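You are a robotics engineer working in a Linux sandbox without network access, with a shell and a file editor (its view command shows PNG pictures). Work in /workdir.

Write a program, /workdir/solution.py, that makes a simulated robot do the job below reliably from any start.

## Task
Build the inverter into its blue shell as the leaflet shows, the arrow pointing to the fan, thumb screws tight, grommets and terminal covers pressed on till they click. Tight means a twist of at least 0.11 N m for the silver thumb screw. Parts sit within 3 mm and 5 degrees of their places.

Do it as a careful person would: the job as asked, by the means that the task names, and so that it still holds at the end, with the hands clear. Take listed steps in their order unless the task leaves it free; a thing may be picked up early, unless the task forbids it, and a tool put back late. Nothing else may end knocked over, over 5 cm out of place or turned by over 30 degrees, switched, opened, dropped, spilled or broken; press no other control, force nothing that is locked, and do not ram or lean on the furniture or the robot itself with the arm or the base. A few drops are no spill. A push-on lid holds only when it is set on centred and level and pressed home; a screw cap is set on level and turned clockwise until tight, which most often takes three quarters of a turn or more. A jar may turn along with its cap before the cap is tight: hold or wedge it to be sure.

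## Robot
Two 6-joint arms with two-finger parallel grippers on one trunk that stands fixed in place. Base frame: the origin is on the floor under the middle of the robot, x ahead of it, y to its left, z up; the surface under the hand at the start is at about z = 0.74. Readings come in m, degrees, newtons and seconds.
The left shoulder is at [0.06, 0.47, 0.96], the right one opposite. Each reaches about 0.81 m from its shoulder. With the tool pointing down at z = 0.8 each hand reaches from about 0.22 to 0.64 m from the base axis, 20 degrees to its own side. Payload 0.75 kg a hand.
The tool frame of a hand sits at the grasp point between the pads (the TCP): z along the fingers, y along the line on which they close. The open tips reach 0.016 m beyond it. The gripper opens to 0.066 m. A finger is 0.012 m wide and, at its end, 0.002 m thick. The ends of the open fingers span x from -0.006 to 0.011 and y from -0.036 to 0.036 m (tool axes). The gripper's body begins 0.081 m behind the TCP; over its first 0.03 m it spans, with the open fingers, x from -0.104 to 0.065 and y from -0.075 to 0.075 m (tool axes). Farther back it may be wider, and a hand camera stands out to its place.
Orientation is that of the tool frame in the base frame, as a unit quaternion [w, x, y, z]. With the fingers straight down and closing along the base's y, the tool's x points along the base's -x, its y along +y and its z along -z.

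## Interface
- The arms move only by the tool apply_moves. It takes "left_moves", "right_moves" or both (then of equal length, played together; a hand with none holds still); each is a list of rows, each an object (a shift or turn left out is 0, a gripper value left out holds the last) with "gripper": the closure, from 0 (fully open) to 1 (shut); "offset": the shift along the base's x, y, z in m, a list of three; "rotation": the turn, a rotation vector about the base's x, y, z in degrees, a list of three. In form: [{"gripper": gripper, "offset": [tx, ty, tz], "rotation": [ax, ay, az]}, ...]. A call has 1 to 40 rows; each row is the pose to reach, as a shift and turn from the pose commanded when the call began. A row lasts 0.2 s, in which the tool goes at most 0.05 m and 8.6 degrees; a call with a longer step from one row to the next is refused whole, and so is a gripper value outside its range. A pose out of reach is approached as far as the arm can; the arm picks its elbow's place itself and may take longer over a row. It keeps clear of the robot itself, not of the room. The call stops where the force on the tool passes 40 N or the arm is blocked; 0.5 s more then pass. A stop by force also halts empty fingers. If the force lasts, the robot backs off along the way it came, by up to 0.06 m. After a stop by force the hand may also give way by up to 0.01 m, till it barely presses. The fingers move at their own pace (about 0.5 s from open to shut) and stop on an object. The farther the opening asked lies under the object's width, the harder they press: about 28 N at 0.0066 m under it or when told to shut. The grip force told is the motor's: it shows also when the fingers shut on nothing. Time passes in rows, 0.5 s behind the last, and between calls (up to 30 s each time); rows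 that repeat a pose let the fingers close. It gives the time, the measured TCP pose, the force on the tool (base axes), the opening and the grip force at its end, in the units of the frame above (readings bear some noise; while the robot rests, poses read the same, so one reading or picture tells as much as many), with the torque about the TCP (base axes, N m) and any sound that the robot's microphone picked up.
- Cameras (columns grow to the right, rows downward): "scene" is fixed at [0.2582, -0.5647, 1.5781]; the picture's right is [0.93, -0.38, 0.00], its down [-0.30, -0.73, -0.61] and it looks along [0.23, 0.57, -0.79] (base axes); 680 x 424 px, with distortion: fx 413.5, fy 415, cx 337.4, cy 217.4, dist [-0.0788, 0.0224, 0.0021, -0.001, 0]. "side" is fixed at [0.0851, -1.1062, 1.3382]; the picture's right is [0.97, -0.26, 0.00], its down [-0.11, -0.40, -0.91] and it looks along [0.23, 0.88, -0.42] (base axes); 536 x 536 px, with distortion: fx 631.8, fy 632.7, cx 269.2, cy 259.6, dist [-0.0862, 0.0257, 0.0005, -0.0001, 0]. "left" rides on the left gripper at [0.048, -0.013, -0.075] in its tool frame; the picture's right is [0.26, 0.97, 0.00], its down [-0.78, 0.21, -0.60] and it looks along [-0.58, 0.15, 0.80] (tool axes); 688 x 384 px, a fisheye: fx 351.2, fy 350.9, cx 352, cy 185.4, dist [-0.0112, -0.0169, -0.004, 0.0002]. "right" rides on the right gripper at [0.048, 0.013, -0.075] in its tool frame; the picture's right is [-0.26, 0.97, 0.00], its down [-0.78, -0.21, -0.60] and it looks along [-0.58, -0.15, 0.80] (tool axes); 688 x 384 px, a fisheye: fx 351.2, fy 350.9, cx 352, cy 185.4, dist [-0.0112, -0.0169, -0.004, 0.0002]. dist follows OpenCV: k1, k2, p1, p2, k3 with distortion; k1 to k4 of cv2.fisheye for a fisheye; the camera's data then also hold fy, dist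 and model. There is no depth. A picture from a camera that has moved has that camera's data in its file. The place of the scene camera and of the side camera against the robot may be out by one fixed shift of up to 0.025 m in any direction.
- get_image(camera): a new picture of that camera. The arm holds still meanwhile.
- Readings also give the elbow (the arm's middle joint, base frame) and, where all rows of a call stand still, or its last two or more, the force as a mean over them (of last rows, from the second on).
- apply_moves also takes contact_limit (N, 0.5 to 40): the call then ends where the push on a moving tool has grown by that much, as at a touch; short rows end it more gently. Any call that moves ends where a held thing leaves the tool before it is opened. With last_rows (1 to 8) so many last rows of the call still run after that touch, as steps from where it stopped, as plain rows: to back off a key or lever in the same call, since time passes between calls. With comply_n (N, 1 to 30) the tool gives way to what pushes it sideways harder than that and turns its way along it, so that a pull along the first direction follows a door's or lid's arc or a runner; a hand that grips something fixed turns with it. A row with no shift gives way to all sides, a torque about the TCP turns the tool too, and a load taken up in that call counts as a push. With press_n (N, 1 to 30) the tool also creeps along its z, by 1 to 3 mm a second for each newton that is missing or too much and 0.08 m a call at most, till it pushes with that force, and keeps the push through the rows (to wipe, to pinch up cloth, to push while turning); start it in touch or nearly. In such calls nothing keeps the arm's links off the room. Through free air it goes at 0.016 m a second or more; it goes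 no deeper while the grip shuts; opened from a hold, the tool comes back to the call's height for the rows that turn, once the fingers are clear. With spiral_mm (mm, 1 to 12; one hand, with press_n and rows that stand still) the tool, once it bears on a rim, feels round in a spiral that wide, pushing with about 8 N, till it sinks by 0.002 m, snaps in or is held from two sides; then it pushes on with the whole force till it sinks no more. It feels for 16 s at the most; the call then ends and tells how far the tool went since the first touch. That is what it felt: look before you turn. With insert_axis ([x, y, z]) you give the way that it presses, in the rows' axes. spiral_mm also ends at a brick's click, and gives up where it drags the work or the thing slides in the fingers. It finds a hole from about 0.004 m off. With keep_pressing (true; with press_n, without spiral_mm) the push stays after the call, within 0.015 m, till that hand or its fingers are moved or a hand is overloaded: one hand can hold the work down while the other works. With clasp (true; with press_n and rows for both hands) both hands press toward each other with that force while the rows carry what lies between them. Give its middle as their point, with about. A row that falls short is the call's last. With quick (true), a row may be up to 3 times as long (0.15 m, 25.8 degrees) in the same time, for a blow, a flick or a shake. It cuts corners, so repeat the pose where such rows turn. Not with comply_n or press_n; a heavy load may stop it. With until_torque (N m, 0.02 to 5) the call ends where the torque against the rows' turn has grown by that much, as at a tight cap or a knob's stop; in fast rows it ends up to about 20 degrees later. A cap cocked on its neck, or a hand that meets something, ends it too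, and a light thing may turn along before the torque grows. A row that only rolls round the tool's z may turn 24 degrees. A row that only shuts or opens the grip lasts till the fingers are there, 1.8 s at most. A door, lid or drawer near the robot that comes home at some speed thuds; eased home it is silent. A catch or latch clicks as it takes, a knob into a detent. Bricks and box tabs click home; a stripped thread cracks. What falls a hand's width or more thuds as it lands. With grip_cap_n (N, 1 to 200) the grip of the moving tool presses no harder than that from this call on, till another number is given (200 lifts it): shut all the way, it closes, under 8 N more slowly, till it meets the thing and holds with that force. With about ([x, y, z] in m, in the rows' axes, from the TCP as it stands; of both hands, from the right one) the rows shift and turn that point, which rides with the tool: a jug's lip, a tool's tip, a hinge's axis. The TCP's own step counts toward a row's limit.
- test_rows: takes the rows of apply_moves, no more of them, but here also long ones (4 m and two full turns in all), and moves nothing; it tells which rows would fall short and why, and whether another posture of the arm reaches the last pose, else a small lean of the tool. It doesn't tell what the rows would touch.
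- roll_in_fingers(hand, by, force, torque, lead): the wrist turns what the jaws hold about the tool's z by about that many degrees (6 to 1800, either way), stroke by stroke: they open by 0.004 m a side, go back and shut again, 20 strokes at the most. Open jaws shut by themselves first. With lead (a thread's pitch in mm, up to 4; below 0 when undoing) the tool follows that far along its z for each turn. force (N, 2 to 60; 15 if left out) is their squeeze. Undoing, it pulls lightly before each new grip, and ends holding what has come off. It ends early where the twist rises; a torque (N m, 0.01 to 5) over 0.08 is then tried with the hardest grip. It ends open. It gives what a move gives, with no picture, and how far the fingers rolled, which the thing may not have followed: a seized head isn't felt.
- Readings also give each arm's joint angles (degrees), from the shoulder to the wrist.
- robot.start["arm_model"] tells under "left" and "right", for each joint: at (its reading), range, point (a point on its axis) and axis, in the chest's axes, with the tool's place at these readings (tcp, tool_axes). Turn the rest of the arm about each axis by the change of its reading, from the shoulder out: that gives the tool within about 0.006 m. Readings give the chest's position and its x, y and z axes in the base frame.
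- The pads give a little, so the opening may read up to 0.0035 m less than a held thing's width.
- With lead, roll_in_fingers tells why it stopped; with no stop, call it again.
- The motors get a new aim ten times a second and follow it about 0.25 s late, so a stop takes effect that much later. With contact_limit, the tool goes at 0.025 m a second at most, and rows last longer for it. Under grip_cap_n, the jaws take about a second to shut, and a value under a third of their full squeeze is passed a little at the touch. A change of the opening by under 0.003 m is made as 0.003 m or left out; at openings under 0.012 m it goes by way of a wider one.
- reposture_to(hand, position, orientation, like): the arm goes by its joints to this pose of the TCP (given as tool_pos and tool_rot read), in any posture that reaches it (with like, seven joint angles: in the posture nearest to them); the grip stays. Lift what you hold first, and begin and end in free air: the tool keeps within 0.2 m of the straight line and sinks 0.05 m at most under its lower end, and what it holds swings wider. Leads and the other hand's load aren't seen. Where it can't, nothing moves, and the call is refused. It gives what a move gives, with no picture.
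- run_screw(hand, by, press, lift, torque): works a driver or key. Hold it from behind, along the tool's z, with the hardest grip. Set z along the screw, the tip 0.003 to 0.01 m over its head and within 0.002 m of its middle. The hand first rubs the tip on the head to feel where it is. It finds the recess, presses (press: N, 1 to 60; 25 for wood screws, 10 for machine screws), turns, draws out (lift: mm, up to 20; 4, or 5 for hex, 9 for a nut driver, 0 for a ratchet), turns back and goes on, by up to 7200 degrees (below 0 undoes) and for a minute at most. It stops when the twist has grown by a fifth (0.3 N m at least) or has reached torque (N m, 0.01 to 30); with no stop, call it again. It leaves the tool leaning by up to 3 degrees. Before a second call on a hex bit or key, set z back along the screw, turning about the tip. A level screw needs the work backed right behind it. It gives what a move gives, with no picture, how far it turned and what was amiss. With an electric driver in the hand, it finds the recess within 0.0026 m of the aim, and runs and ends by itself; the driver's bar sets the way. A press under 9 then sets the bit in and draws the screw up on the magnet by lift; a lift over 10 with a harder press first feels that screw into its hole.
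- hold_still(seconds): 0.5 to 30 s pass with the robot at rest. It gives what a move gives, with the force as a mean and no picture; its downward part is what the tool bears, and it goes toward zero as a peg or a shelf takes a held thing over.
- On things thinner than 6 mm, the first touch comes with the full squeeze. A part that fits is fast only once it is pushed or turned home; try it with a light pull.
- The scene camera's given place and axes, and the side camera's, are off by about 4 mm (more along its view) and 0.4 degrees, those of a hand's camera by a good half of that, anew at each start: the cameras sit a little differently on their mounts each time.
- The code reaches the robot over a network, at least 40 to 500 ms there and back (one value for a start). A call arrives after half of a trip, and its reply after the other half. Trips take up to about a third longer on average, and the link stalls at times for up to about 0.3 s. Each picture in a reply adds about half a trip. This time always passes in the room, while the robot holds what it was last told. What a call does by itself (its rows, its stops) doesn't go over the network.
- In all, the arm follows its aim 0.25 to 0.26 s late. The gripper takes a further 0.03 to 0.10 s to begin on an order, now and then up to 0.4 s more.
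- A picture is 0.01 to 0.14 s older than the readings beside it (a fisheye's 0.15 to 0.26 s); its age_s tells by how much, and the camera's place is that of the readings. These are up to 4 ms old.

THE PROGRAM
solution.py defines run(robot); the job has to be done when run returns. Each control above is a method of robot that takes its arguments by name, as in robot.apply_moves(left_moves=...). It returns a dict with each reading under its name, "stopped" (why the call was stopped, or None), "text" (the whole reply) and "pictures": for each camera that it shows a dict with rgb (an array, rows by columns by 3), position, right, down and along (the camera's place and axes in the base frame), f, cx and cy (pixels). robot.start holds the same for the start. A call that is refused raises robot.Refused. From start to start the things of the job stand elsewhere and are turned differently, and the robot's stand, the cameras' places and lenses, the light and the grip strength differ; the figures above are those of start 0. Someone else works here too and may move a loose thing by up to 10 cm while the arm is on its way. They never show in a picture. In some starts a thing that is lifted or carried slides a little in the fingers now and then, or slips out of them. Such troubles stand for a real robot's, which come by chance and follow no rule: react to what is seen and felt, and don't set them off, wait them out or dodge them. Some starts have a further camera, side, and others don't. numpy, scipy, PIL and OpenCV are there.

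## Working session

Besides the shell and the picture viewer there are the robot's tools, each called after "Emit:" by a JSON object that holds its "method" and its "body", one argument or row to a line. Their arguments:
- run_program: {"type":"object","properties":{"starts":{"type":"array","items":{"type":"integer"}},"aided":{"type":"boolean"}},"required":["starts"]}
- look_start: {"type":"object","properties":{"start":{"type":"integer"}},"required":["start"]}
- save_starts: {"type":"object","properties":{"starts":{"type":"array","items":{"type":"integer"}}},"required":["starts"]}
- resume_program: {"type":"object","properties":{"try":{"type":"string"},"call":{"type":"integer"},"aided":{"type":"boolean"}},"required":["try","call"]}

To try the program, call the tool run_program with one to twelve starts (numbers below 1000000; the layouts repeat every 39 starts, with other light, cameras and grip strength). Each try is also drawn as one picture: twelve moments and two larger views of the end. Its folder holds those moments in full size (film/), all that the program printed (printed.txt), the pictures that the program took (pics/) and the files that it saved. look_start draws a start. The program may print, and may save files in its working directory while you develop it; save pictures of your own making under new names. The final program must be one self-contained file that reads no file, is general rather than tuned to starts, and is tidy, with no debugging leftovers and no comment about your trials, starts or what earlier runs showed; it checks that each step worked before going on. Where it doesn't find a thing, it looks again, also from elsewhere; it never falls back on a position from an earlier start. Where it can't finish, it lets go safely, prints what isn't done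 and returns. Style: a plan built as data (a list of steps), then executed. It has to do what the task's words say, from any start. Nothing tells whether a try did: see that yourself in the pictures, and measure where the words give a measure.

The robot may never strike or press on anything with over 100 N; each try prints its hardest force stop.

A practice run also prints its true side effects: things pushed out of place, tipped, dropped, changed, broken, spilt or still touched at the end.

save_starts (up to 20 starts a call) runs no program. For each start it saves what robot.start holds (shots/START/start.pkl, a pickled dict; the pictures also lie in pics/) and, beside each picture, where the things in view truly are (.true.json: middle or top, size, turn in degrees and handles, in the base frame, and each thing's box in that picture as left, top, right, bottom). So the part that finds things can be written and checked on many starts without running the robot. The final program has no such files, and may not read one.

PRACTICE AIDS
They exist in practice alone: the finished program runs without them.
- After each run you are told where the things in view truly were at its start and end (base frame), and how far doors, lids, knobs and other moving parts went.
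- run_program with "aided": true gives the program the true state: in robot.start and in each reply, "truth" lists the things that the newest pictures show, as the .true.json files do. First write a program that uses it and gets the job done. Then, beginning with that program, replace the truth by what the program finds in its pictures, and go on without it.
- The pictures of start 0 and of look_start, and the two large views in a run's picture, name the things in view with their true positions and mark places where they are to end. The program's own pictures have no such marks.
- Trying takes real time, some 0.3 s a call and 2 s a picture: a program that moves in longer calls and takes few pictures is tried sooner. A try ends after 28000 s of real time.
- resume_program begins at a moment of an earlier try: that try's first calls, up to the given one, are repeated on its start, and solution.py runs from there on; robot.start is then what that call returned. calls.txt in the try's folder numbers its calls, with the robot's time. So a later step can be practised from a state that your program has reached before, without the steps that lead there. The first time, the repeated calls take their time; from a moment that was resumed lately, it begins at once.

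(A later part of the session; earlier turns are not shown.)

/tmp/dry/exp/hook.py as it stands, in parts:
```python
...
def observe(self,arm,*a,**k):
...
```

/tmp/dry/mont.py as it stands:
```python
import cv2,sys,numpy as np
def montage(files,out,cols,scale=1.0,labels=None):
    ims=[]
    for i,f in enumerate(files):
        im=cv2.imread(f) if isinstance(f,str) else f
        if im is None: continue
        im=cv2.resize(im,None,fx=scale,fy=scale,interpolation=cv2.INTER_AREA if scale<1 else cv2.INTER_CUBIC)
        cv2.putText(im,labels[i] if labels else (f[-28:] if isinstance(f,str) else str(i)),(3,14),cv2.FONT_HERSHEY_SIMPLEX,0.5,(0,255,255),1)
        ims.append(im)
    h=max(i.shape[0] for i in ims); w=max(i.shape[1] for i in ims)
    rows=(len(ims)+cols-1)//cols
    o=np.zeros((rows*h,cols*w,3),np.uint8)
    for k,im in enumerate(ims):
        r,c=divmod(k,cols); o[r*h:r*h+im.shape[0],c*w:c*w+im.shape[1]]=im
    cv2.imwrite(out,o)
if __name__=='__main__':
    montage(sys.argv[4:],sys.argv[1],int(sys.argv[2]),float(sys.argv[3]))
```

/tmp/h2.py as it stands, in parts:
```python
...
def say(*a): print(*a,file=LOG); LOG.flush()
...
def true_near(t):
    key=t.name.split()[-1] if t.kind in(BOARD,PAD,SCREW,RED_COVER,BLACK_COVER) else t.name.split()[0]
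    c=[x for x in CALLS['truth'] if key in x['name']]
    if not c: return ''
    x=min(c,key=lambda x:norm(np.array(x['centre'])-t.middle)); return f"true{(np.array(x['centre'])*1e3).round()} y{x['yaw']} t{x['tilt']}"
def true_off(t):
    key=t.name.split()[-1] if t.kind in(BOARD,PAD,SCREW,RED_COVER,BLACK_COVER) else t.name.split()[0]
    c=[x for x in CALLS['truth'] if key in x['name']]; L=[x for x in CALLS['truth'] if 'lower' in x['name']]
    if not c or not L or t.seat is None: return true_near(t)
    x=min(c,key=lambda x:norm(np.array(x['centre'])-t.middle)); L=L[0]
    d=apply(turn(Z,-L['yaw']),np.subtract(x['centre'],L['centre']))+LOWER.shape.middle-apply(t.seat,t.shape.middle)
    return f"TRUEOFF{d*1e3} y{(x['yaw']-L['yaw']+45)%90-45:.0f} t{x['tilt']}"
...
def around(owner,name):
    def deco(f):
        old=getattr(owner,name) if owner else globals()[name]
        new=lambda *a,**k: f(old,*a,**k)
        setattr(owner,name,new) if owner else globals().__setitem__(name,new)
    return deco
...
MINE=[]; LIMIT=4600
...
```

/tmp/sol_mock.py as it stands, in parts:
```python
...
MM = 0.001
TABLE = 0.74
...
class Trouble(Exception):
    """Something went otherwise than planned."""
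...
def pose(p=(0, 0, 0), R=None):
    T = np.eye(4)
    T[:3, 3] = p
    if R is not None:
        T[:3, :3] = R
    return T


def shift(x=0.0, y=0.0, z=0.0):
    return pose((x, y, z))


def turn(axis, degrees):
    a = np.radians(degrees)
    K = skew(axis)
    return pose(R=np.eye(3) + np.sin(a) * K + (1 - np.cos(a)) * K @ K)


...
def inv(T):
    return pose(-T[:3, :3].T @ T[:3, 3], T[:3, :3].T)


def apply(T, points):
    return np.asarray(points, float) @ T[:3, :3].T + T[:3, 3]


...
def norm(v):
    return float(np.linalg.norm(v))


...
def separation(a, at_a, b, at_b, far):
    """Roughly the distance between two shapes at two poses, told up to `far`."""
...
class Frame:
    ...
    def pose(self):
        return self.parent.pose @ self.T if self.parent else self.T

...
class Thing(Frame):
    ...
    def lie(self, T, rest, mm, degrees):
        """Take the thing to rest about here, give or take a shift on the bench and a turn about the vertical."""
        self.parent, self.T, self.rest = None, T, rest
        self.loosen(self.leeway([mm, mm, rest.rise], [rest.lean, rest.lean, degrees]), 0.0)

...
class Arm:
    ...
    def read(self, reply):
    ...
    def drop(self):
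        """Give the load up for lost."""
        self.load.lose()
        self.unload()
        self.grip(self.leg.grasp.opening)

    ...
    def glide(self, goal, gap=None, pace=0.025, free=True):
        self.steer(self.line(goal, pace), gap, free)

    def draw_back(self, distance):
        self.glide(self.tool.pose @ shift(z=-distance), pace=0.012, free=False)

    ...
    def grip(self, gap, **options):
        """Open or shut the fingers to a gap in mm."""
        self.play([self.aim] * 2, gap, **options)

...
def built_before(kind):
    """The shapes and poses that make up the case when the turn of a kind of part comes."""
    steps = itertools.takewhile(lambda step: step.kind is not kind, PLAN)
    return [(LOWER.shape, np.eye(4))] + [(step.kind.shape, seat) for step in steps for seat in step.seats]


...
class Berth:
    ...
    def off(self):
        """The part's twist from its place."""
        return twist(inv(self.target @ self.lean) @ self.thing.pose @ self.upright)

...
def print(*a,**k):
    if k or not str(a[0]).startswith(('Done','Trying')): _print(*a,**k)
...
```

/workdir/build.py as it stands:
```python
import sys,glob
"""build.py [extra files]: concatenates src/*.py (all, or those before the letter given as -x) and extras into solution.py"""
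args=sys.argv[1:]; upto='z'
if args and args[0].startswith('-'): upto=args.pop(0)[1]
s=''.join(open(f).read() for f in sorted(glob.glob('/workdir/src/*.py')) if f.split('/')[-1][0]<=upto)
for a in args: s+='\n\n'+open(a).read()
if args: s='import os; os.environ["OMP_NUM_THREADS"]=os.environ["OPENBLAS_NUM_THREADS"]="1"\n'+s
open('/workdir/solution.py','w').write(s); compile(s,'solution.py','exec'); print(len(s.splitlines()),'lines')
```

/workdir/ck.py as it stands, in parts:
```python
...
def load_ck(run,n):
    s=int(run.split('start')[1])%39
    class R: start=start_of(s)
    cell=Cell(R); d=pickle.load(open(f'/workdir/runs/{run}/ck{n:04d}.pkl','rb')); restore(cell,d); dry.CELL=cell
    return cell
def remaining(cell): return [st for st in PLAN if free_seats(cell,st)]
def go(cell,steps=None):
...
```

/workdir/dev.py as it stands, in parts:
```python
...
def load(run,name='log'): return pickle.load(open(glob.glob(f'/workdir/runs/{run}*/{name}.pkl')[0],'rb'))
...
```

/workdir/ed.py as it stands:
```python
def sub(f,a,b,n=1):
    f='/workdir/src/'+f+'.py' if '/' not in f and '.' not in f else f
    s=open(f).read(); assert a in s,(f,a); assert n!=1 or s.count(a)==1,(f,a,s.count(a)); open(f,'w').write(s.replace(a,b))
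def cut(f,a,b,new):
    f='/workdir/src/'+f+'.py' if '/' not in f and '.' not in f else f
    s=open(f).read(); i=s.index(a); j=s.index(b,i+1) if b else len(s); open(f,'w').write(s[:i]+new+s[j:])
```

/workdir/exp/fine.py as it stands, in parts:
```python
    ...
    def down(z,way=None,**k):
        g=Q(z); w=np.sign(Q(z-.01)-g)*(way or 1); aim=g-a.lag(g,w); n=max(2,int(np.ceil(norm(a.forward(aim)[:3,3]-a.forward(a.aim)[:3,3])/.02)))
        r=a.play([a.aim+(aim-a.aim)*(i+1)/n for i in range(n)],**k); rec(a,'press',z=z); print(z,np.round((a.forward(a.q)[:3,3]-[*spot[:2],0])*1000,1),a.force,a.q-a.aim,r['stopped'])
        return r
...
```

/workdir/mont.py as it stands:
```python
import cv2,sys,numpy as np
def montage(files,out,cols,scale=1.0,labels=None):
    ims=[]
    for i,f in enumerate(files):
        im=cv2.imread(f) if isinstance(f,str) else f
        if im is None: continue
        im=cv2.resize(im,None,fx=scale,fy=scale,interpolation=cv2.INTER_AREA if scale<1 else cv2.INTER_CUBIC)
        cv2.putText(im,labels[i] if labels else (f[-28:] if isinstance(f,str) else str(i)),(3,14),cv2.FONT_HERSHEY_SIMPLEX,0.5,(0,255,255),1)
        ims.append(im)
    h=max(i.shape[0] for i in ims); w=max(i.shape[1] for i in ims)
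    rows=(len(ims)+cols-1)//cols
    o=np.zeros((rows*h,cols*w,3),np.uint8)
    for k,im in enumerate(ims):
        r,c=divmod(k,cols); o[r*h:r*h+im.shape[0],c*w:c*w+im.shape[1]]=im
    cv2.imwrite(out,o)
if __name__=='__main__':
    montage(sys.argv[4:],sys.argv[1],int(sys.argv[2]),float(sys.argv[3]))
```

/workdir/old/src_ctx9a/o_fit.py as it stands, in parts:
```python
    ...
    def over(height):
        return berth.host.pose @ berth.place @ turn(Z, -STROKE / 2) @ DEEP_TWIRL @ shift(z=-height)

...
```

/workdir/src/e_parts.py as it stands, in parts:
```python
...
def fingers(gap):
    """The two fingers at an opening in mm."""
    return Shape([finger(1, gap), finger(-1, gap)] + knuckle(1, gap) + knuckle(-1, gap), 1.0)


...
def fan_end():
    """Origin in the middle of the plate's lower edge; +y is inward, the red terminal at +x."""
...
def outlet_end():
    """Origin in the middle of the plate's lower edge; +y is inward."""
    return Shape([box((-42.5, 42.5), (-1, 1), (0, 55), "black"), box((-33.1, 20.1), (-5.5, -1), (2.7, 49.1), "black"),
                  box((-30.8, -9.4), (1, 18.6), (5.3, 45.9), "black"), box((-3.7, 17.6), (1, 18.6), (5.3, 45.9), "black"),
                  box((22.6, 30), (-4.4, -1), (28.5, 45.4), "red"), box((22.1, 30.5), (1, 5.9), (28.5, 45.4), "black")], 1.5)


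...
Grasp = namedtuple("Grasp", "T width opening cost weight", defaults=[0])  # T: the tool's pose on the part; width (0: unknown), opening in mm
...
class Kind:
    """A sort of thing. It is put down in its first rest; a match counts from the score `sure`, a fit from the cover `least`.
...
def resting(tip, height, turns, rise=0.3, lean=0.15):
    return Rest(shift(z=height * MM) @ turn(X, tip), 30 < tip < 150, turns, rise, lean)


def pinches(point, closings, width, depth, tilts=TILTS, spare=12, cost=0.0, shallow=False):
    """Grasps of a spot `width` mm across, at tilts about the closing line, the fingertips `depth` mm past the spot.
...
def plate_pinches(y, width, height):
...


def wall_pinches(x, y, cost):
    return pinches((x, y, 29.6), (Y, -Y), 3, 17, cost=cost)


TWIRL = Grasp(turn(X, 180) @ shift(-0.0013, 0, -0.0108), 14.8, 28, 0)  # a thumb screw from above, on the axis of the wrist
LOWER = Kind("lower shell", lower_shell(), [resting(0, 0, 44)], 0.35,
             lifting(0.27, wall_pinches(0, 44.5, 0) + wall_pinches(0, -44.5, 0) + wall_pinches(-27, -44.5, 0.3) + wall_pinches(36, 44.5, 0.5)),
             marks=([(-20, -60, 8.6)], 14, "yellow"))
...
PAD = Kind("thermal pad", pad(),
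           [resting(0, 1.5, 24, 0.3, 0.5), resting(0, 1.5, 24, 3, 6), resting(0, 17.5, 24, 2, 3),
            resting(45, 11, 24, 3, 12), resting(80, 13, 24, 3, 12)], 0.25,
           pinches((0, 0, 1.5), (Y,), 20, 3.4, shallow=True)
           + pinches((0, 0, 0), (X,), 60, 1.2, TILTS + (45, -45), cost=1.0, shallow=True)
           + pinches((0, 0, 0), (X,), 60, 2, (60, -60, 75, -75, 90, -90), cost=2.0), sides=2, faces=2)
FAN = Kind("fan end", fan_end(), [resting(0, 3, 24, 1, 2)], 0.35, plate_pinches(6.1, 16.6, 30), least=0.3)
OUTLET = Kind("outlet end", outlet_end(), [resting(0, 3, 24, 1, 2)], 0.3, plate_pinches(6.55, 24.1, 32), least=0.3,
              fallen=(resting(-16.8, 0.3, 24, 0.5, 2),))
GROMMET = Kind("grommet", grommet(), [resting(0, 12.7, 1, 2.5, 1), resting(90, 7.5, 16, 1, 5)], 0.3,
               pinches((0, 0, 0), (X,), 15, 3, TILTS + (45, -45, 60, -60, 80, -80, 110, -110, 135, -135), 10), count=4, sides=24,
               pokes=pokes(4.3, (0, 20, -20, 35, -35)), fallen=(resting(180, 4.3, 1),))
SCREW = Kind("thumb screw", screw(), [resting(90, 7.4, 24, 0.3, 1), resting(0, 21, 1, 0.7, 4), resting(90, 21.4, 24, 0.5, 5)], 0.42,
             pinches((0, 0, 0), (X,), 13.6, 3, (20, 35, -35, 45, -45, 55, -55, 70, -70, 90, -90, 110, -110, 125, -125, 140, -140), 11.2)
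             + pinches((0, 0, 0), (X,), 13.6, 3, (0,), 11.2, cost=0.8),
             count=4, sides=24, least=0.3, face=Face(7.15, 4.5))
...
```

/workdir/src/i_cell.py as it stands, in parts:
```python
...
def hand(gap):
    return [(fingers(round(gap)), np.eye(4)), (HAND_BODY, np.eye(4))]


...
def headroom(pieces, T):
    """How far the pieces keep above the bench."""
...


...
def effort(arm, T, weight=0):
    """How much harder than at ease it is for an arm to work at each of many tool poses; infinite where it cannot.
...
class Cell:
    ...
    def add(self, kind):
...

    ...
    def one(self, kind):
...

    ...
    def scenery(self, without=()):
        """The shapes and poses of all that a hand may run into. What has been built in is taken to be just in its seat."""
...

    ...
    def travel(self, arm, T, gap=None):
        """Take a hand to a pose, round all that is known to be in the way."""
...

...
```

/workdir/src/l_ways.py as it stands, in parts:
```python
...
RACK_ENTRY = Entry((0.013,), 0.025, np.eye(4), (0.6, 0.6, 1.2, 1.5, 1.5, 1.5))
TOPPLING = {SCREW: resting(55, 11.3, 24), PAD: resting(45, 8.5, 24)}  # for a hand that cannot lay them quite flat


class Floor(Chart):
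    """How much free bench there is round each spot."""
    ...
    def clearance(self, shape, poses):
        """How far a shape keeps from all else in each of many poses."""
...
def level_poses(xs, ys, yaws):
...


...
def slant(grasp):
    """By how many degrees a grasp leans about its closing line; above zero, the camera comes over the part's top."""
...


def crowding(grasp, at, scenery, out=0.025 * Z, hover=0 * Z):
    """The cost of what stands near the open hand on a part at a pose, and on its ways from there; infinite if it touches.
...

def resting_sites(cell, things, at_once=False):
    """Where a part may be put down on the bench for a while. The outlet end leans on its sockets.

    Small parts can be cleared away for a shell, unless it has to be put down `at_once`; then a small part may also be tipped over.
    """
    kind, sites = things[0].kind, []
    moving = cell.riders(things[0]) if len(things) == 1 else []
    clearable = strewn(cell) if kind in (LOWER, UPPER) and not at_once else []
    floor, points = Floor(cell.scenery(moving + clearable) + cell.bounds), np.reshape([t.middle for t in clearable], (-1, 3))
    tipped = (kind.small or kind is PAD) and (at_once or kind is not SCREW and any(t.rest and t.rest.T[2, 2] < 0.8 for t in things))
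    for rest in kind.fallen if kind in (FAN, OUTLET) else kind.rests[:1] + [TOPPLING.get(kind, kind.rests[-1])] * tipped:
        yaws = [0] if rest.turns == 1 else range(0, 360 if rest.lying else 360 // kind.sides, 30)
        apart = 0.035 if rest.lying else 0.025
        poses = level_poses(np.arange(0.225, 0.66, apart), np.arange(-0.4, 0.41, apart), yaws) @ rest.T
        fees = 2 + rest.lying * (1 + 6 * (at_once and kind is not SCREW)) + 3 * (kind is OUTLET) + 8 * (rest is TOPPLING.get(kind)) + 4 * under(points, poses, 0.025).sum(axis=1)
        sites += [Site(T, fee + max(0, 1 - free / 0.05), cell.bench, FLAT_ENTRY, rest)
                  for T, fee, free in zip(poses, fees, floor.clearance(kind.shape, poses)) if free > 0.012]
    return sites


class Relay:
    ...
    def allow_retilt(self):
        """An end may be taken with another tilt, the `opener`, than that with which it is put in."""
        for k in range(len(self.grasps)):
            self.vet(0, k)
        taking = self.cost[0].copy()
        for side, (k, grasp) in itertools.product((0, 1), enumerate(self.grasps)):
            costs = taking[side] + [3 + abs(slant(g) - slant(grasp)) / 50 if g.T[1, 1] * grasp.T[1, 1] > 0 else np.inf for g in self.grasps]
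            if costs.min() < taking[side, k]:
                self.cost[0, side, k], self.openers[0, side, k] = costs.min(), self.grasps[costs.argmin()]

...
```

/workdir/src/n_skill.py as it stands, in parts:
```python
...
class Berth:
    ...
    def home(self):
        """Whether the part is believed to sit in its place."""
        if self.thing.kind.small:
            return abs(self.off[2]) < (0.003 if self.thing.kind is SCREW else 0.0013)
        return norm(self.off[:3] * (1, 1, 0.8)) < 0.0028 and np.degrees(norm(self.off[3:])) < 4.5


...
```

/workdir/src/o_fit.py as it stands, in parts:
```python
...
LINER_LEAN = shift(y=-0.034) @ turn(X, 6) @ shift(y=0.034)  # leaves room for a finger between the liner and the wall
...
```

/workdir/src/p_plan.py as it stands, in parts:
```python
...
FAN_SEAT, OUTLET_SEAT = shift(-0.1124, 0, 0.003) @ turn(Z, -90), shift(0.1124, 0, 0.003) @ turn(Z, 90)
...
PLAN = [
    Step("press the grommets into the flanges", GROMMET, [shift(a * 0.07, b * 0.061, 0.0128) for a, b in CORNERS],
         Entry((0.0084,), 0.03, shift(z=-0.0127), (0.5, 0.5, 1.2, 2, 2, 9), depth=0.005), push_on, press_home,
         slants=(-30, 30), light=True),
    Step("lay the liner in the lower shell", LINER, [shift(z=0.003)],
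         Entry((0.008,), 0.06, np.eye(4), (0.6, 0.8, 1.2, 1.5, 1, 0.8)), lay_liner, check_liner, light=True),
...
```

```bash
cd /workdir && cat > /tmp/e1.py <<'E'
from ed import *
sub('o_fit','','',0) if 0 else None
sub('n_skill','''        return norm(self.off[:3] * (1, 1, 0.8)) < 0.0028 and''','''        return norm(self.off[:3] * (1, 1, 0.8)) < (0.0023 if self.thing.kind is PAD else 0.0028) and''')
sub('e_parts','''def wall_pinches''','''def side_pinches(point, width, depth, tilts):
    """Grasps along an end's x, by which it can be stood up after a fall. With a tilt above zero, the hand is on the outer side."""
    return [g for way in (1, -1) for g in pinches(point, (way * X,), width, depth, way * np.array(tilts), cost=8)]


def wall_pinches''')
cut('e_parts','FAN = Kind(','GROMMET = Kind','''FAN = Kind("fan end", fan_end(), [resting(0, 3, 24, 1, 2)], 0.35,
           plate_pinches(6.1, 16.6, 30) + side_pinches((0, 8.5, 15), 38.8, 0, (-38,))
           + [g for x in (27.1, -27.1) for g in side_pinches((x, -13, 42), 13.9, 4, (37, 45, 53))], least=0.3,
           fallen=(resting(-20.5, 0.4, 24, 0.5, 2), resting(-90, 14.4, 24, 0.5, 1), resting(58, 0.9, 24, 0.5, 2)))
OUTLET = Kind("outlet end", outlet_end(), [resting(0, 3, 24, 1, 2)], 0.3,
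              plate_pinches(6.55, 24.1, 32) + side_pinches((-6.6, 12, 18), 48.4, 0, (-38, -44))
              + side_pinches((-6.5, -5.2, 14), 53.2, 0, (40, 50)), least=0.3,
              fallen=(resting(-16.8, 0.3, 24, 0.5, 2), resting(-90, 18.6, 24, 0.5, 1), resting(90, 5.5, 24, 0.5, 1)))
''')
sub('l_ways','''TOPPLING = {SCREW: resting(55, 11.3, 24), PAD: resting(45, 8.5, 24)}  # for a hand that cannot lay them quite flat
''','''TOPPLING = {SCREW: resting(55, 11.3, 24), PAD: resting(45, 8.5, 24),  # for a hand that cannot lay them quite as they rest
            **dict.fromkeys((FAN, OUTLET), resting(-9, 0.2, 24)._replace(lying=True))}
''')
sub('l_ways','''def resting_sites(cell, things, at_once=False):
    """Where a part may be put down on the bench for a while. The outlet end leans on its sockets.

    Small parts can be cleared away for a shell, unless it has to be put down `at_once`; then a small part may also be tipped over.
    """
''','''def rests_for(things, at_once):
    """How a part may be put down. The outlet end leans on its sockets. What is not upright, or has to go `at_once`, may be tipped over."""
    kind, upset = things[0].kind, any(t.rest and t.rest.T[2, 2] < 0.8 for t in things)
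    if kind in (FAN, OUTLET):
        return [TOPPLING[kind], kind.fallen[1]] if upset else [kind.fallen[0]] * (kind is OUTLET)
    tipped = (kind.small or kind is PAD) and (at_once or upset and kind is not SCREW)
    return kind.rests[:1] + [TOPPLING.get(kind, kind.rests[-1])] * tipped


def resting_sites(cell, things, at_once=False):
    """Where a part may be put down on the bench for a while. Small parts can be cleared away for a shell, unless it has to go `at_once`."""
''')
sub('l_ways','''    tipped = (kind.small or kind is PAD) and (at_once or kind is not SCREW and any(t.rest and t.rest.T[2, 2] < 0.8 for t in things))
    for rest in kind.fallen if kind in (FAN, OUTLET) else kind.rests[:1] + [TOPPLING.get(kind, kind.rests[-1])] * tipped:
''','''    for rest in rests_for(things, at_once):
''')
sub('l_ways','g.T[1, 1] * grasp.T[1, 1] > 0 else','g.T[1, 1] * grasp.T[1, 1] > 0.5 else')
E
PYTHONPATH=. python /tmp/e1.py && python build.py; cat > /tmp/c.py <<'E'
from dev import *
for K in (FAN,OUTLET):
    for g in K.grasps[18:]:
        r=[]
        for gap in (g.opening,g.width+3,g.width+1):
            r.append(separation(fingers(round(gap)),g.T,K.shape,np.eye(4),.01)*1e3)
        print(K.name,slant(g),g.width,g.opening,np.round(r,1),'seat',[round(crowding(g,s,built_before(K),.028*Z),1) for s in [FAN_SEAT if K is FAN else OUTLET_SEAT]],
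          'low',[round(headroom(hand(g.opening),shift(z=TABLE)@rest.T@g.T)*1e3) for rest in K.fallen+(TOPPLING[K],)])
    print([round(apply(r.T,K.shape.corners)[:,2].min()*1e3,1) for r in K.fallen+(TOPPLING[K],)])
for run in sorted(glob.glob('runs/053_*')):
    for f in sorted(glob.glob(run+'/o???.pkl')):
        d=pickle.load(open(f,'rb'))
        if d['note'].startswith(('take fan','take out')) and d['load'] is None:
            k=4 if 'fan' in d['note'] else 5
            if (run,k) not in globals().setdefault('S',set()): S.add((run,k)); print(d['things'][k][0][:3],round(np.degrees(d['things'][k][1][2,1]),1),end='; ')
E
PYTHONPATH=$PYTHONPATH:. python /tmp/c.py
```

```text
3244 lines
fan end -38 38.8 50.8 [2.6 1.6 0.6] seat [inf] low [-2, -189, 14, 10]
fan end 38 38.8 50.8 [3.6 1.6 0.6] seat [inf] low [-31, -196, 14, 1]
fan end 37 13.9 25.9 [5.3 1.4 0.5] seat [0.0] low [39, 21, -115, 38]
fan end 45 13.9 25.9 [4.5 1.4 0.6] seat [0.0] low [39, 21, -134, 38]
fan end 53 13.9 25.9 [5.4 1.5 0.6] seat [0.0] low [38, 21, -151, 36]
fan end -37 13.9 25.9 [5.3 1.4 0.5] seat [0.0] low [39, -3, -64, 38]
fan end -45 13.9 25.9 [5.  1.4 0.6] seat [0.0] low [39, 18, -89, 38]
fan end -53 13.9 25.9 [5.4 1.6 0.6] seat [0.0] low [38, 21, -121, 37]
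fan end 37 13.9 25.9 [5.3 1.4 0.5] seat [0.0] low [39, 21, -115, 38]
fan end 45 13.9 25.9 [4.5 1.4 0.6] seat [0.0] low [39, 21, -134, 38]
fan end 53 13.9 25.9 [5.4 1.5 0.6] seat [0.0] low [38, 21, -151, 36]
fan end -37 13.9 25.9 [5.3 1.4 0.5] seat [0.0] low [39, -3, -64, 38]
fan end -45 13.9 25.9 [5.  1.4 0.6] seat [0.0] low [39, 18, -89, 38]
fan end -53 13.9 25.9 [5.4 1.6 0.6] seat [0.0] low [38, 21, -121, 37]
[np.float64(0.0), np.float64(0.0), np.float64(-0.0), np.float64(0.0)]
outlet end -38 48.4 60.4 [4.2 1.3 0.3] seat [inf] low [7, -189, -8, 12]
outlet end -44 48.4 60.4 [4.4 1.3 0.3] seat [inf] low [-4, -206, 8, 12]
outlet end 38 48.4 60.4 [4.5 1.3 0.3] seat [inf] low [-19, -195, 14, 4]
outlet end 44 48.4 60.4 [4.6 1.3 0.3] seat [inf] low [-35, -212, 14, -12]
outlet end 40 53.2 65.2 [0.4 0.4 0.4] seat [inf] low [13, 20, -207, 12]
outlet end 50 53.2 65.2 [1.  1.  0.4] seat [inf] low [13, 21, -233, 12]
outlet end -40 53.2 65.2 [0.4 0.4 0.4] seat [inf] low [13, 3, -201, 12]
outlet end -50 53.2 65.2 [1.1 1.1 0.4] seat [inf] low [12, 21, -228, 12]
[np.float64(-0.0), np.float64(0.0), np.float64(0.0), np.float64(0.0)]
fan -2.8; out -3.0; fan -3.1; out -3.1; fan -2.3; out -2.2; fan -2.3; out -2.7; fan -2.2; out -2.1; fan -2.4; out -2.7; fan -3.2; out -3.1; fan -1.3; out -2.5; fan -2.5; out -3.6; fan -2.6; out -2.6; fan -2.7; out -2.4; fan -2.3; out -1.7; 
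```

```bash
cd /workdir && cat > exp/drop.py <<'E'
MINE.extend(['grommet','circuit board','thermal pad','upper shell','thumb screw','red cover','black cover']); LIMIT=1500
RNG=[None]; DROPPED=[]
def rng(cell):
    if RNG[0] is None: RNG[0]=np.random.default_rng(int(abs(cell.robot.start['left_tool_pos'][0])*1e4+abs(cell.robot.start['right_tool_pos'][1])*1e5))
    return RNG[0]
@around(None,'lay_liner')
def _(old,b):
    global LINER_LEAN
    d=rng(b.cell).choice([-4,-3,3,4])*MM; keep=LINER_LEAN; LINER_LEAN=shift(y=d)@keep; say('MISPLACE',d)
    try: old(b)
    finally: LINER_LEAN=keep
PLAN[1].put=lay_liner
@around(None,'wipe')
def _(old,b):
    b.cell.observe(b.arm); say('BEFORE',true_off(b.thing),true_near(b.cell.one(LOWER))); old(b); b.cell.observe(b.arm); say('AFTER',true_off(b.thing),true_near(b.cell.one(LOWER)))
@around(Berth,'approach')
def _(old,self):
    cell,arm,t=self.cell,self.arm,self.thing
    if t.kind in(FAN,OUTLET) and t not in DROPPED:
        DROPPED.append(t); r=rng(cell); tip=r.choice([-14,0,0,14,22]); 
        if r.random()<.25: arm.glide(pose((r.normal()*.01,r.normal()*.01,.025))@arm.tool.pose); tip='rack'
        else:
            P=level_poses(np.arange(.32,.58,.02),np.arange(-.36,.37,.02),range(0,360,30)); c=Floor(cell.scenery([t])+cell.bounds).clearance(t.shape,P)
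            P=shift(z=.045)@P[c>min(.05,c.max()-.01)]@turn(X,tip)@inv(t.T); P=P[effort(arm,P)<1]
            if not len(P): return old(self)
            cell.travel(arm,P[r.integers(len(P))])
        arm.grip(60); arm.drop(); arm.draw_back(.04); cell.observe(arm); say('DROPPED',t.name,tip); raise Trouble('dropped')
    old(self)
E
cat exp/hook.py exp/drop.py > /tmp/h2.py; python build.py /tmp/h2.py; cat mk.sh
```

```text
3493 lines
#!/bin/bash
# mk.sh starts...
cd /workdir; cp solution.py /tmp/sol_mock.py
echo "$@" | tr ' ' '\n' | xargs -P2 -I{} bash -c 'export MD=/tmp/mock{}; rm -rf $MD; r=$(timeout 600 python mock.py {} ${RATE:-0} 2>&1 | tail -3 | tr "\n" " "); echo "$r $(grep -E "TROUBLE|Error" $MD/log.txt | cut -c12-75 | sort | uniq -c | tr -s " \n" " ")"; rm -f $MD/*.pkl'
```

```bash
cd /workdir && export PYTHONPATH=$PYTHONPATH:. && cat > /tmp/c.py <<'E'
from ck import *
import glob
for run,seed in (('053_start184',0),('053_start176',1)):
  n=[int(l.split()[1]) for l in open(f'runs/{run}/log.txt').read().split('take fan')[0].split('\n') if l.startswith('CHECKP')][-1]
  for K,k in ((FAN,1),(FAN,2),(OUTLET,1),(OUTLET,2)):
    cell=load_ck(run,n); t=cell.one(K); r=np.random.default_rng(seed+k)
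    P=level_poses(np.arange(.3,.6,.02),np.arange(-.36,.37,.02),range(0,360,30))@K.fallen[k].T; c=Floor(cell.scenery([t])+cell.bounds).clearance(t.shape,P); P=P[c>.015]
    t.lie(P[r.integers(len(P))],K.fallen[k],1,1); print(run,K.name,k,t.middle,end=' '); go(cell,remaining(cell)[:3])
E
timeout 550 python /tmp/c.py
```

```text
053_start184 fan end 1 [0.45 0.2  0.76] 3s [endL>0.38,0.20 4.7,4.4] fanR37:5.3,4.5(sh36 el99) (rt10 0.1,0.0,1.0) outR-40:inf,1.3(sh61 el50) uppR15:0.1,0.1(sh49 el61)
053_start184 fan end 2 [ 0.57 -0.36  0.75] 2s fanR:2.1,0.0(sh46 el71) (rt10 0.1,0.0,1.0) outR-40:inf,1.3(sh61 el50) uppR15:0.1,0.1(sh49 el61)
053_start184 outlet end 1 [0.52 0.15 0.75] 10s fanR10:0.1,0.0(sh53 el57) NOWAY <dragL 0.38,0.04/90 0.1,0.1> NOWAY [scrR>0.23,-0.05 0.0,0.0] <dragL 0.36,-0.02/90 0.1,0.1> NOWAY <dragL 0.39,0.00/75 0.1,0.1> NOWAY <dragL 0.42,0.00/45 0.1,0.1> NOWAY TROUBLE there is no way to bring the outlet end
053_start184 outlet end 2 [ 0.58 -0.23  0.75] 8s fanR10:0.1,0.0(sh53 el57) NOWAY <dragL 0.38,0.04/90 0.1,0.1> NOWAY <dragL 0.44,0.04/90 0.1,0.1> NOWAY <dragL 0.41,0.02/75 0.1,0.1> NOWAY [scrL>0.23,0.02 0.1,0.1] <dragL 0.47,0.02/75 0.1,0.1> NOWAY TROUBLE there is no way to bring the outlet end
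053_start176 fan end 1 [0.58 0.13 0.76] 7s NOWAY <dragR 0.43,-0.06/-30 0.1,0.1> NOWAY <dragR 0.41,-0.06/-60 0.1,0.1> NOWAY <dragR 0.44,-0.06/-75 0.1,0.1> NOWAY <dragR 0.41,-0.06/-90 0.1,0.1> NOWAY TROUBLE there is no way to bring the fan end
053_start176 fan end 2 [0.58 0.09 0.75] 7s NOWAY <dragR 0.43,-0.06/-30 0.1,0.1> NOWAY <dragR 0.41,-0.06/-60 0.1,0.1> NOWAY <dragR 0.44,-0.06/-75 0.1,0.1> NOWAY <dragR 0.41,-0.06/-90 0.1,0.1> NOWAY TROUBLE there is no way to bring the fan end
053_start176 outlet end 1 [ 0.57 -0.34  0.75] 2s fanR:0.0,0.0(sh51 el62) [endR>0.54,-0.15 4.5,4.5] outR20:0.2,0.4(sh52 el61) uppR15:0.1,0.1(sh50 el58)
053_start176 outlet end 2 [0.59 0.16 0.75] 6s fanR:0.0,0.0(sh51 el62) NOWAY <dragR 0.44,-0.06/-15 0.1,0.1> NOWAY <dragR 0.44,-0.10/0 0.1,0.1> NOWAY <dragR 0.47,-0.10/15 0.1,0.1> NOWAY [covR>0.35,0.00 0.0,0.0] <dragR 0.44,-0.10/30 0.1,0.1> NOWAY TROUBLE there is no way to bring the outlet end
```

```bash
cd /workdir && cat > /tmp/e1.py <<'E'
from ed import *
sub('e_parts','''TWIRL = Grasp(''','''EDGE_PINCHES = [g._replace(T=turn(X, -90 * way) @ g.T) for way in (1, -1)  # on an end that lies flat
                for g in pinches((0, -27.5 * way, 0), (Y, -Y), 55, 4.5, (0, 22, -22, 40, -40), cost=1, shallow=True)]
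TWIRL = Grasp(''')
sub('e_parts','plate_pinches(6.1, 16.6, 30) + side_pinches((0, 8.5, 15), 38.8, 0, (-38,))','plate_pinches(6.1, 16.6, 30) + EDGE_PINCHES + side_pinches((0, 8.5, 15), 38.8, 0, (-38, -60, -85))')
sub('e_parts','plate_pinches(6.55, 24.1, 32) + side','plate_pinches(6.55, 24.1, 32) + EDGE_PINCHES + side')
sub('l_ways','return [TOPPLING[kind], kind.fallen[1]] if upset','return [TOPPLING[kind], *kind.fallen[1:]] if upset')
E
PYTHONPATH=. python /tmp/e1.py; export PYTHONPATH=$PYTHONPATH:.; timeout 550 python /tmp/c.py
```

```text
053_start184 fan end 1 [0.45 0.2  0.76] 4s [endL>0.38,0.20 0.5,0.5] fanR37:5.3,4.5(sh36 el99) (rt10 0.1,0.0,1.0) outR-40:inf,1.3(sh61 el50) uppR15:0.1,0.1(sh49 el61)
053_start184 fan end 2 [ 0.57 -0.36  0.75] 3s fanR:2.1,0.0(sh46 el71) (rt10 0.1,0.0,1.0) outR-40:inf,1.3(sh61 el50) uppR15:0.1,0.1(sh49 el61)
053_start184 outlet end 1 [0.52 0.15 0.75] 4s fanR10:0.1,0.0(sh53 el57) [endL>0.45,0.18 0.6,0.5] [endL>0.30,0.30 4.5,4.5] outL:0.0,0.0(sh38 el86) uppR15:0.1,0.1(sh49 el61)
053_start184 outlet end 2 [ 0.58 -0.23  0.75] 5s fanR10:0.1,0.0(sh53 el57) [endR>0.65,-0.22 0.6,0.6] [endR>0.65,-0.19 5.0,4.9] outR-40:1.0,1.3(sh61 el50) uppR15:0.1,0.1(sh49 el61)
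053_start176 fan end 1 [0.58 0.13 0.76] 3s [endL>0.62,0.23 0.6,0.6] [endL>0.47,0.37 4.4,4.6] fanL:0.0,0.0(sh43 el76) outR20:0.3,0.4(sh52 el61) uppR15:0.1,0.1(sh50 el58)
053_start176 fan end 2 [0.58 0.09 0.75] 3s [endL>0.47,0.37 4.2,4.2] fanL:1.0,0.0(sh43 el76) outR20:0.3,0.4(sh52 el61) uppR15:0.1,0.1(sh50 el58)
053_start176 outlet end 1 [ 0.57 -0.34  0.75] 3s fanR:0.0,0.0(sh51 el62) [endR>0.54,-0.15 4.5,4.5] outR20:0.2,0.4(sh52 el61) uppR15:0.1,0.1(sh50 el58)
053_start176 outlet end 2 [0.59 0.16 0.75] 4s fanR:0.0,0.0(sh51 el62) [endL>0.30,-0.15 1.0,1.0] [endR>0.47,-0.40 4.6,5.0] outR20:0.2,0.4(sh52 el61) uppR15:0.1,0.1(sh50 el58)
```

```bash
cd /workdir && cat exp/hook.py exp/drop.py > /tmp/h2.py; python build.py /tmp/h2.py; cat exp/skip.txt
```

```text
3495 lines
{}
```

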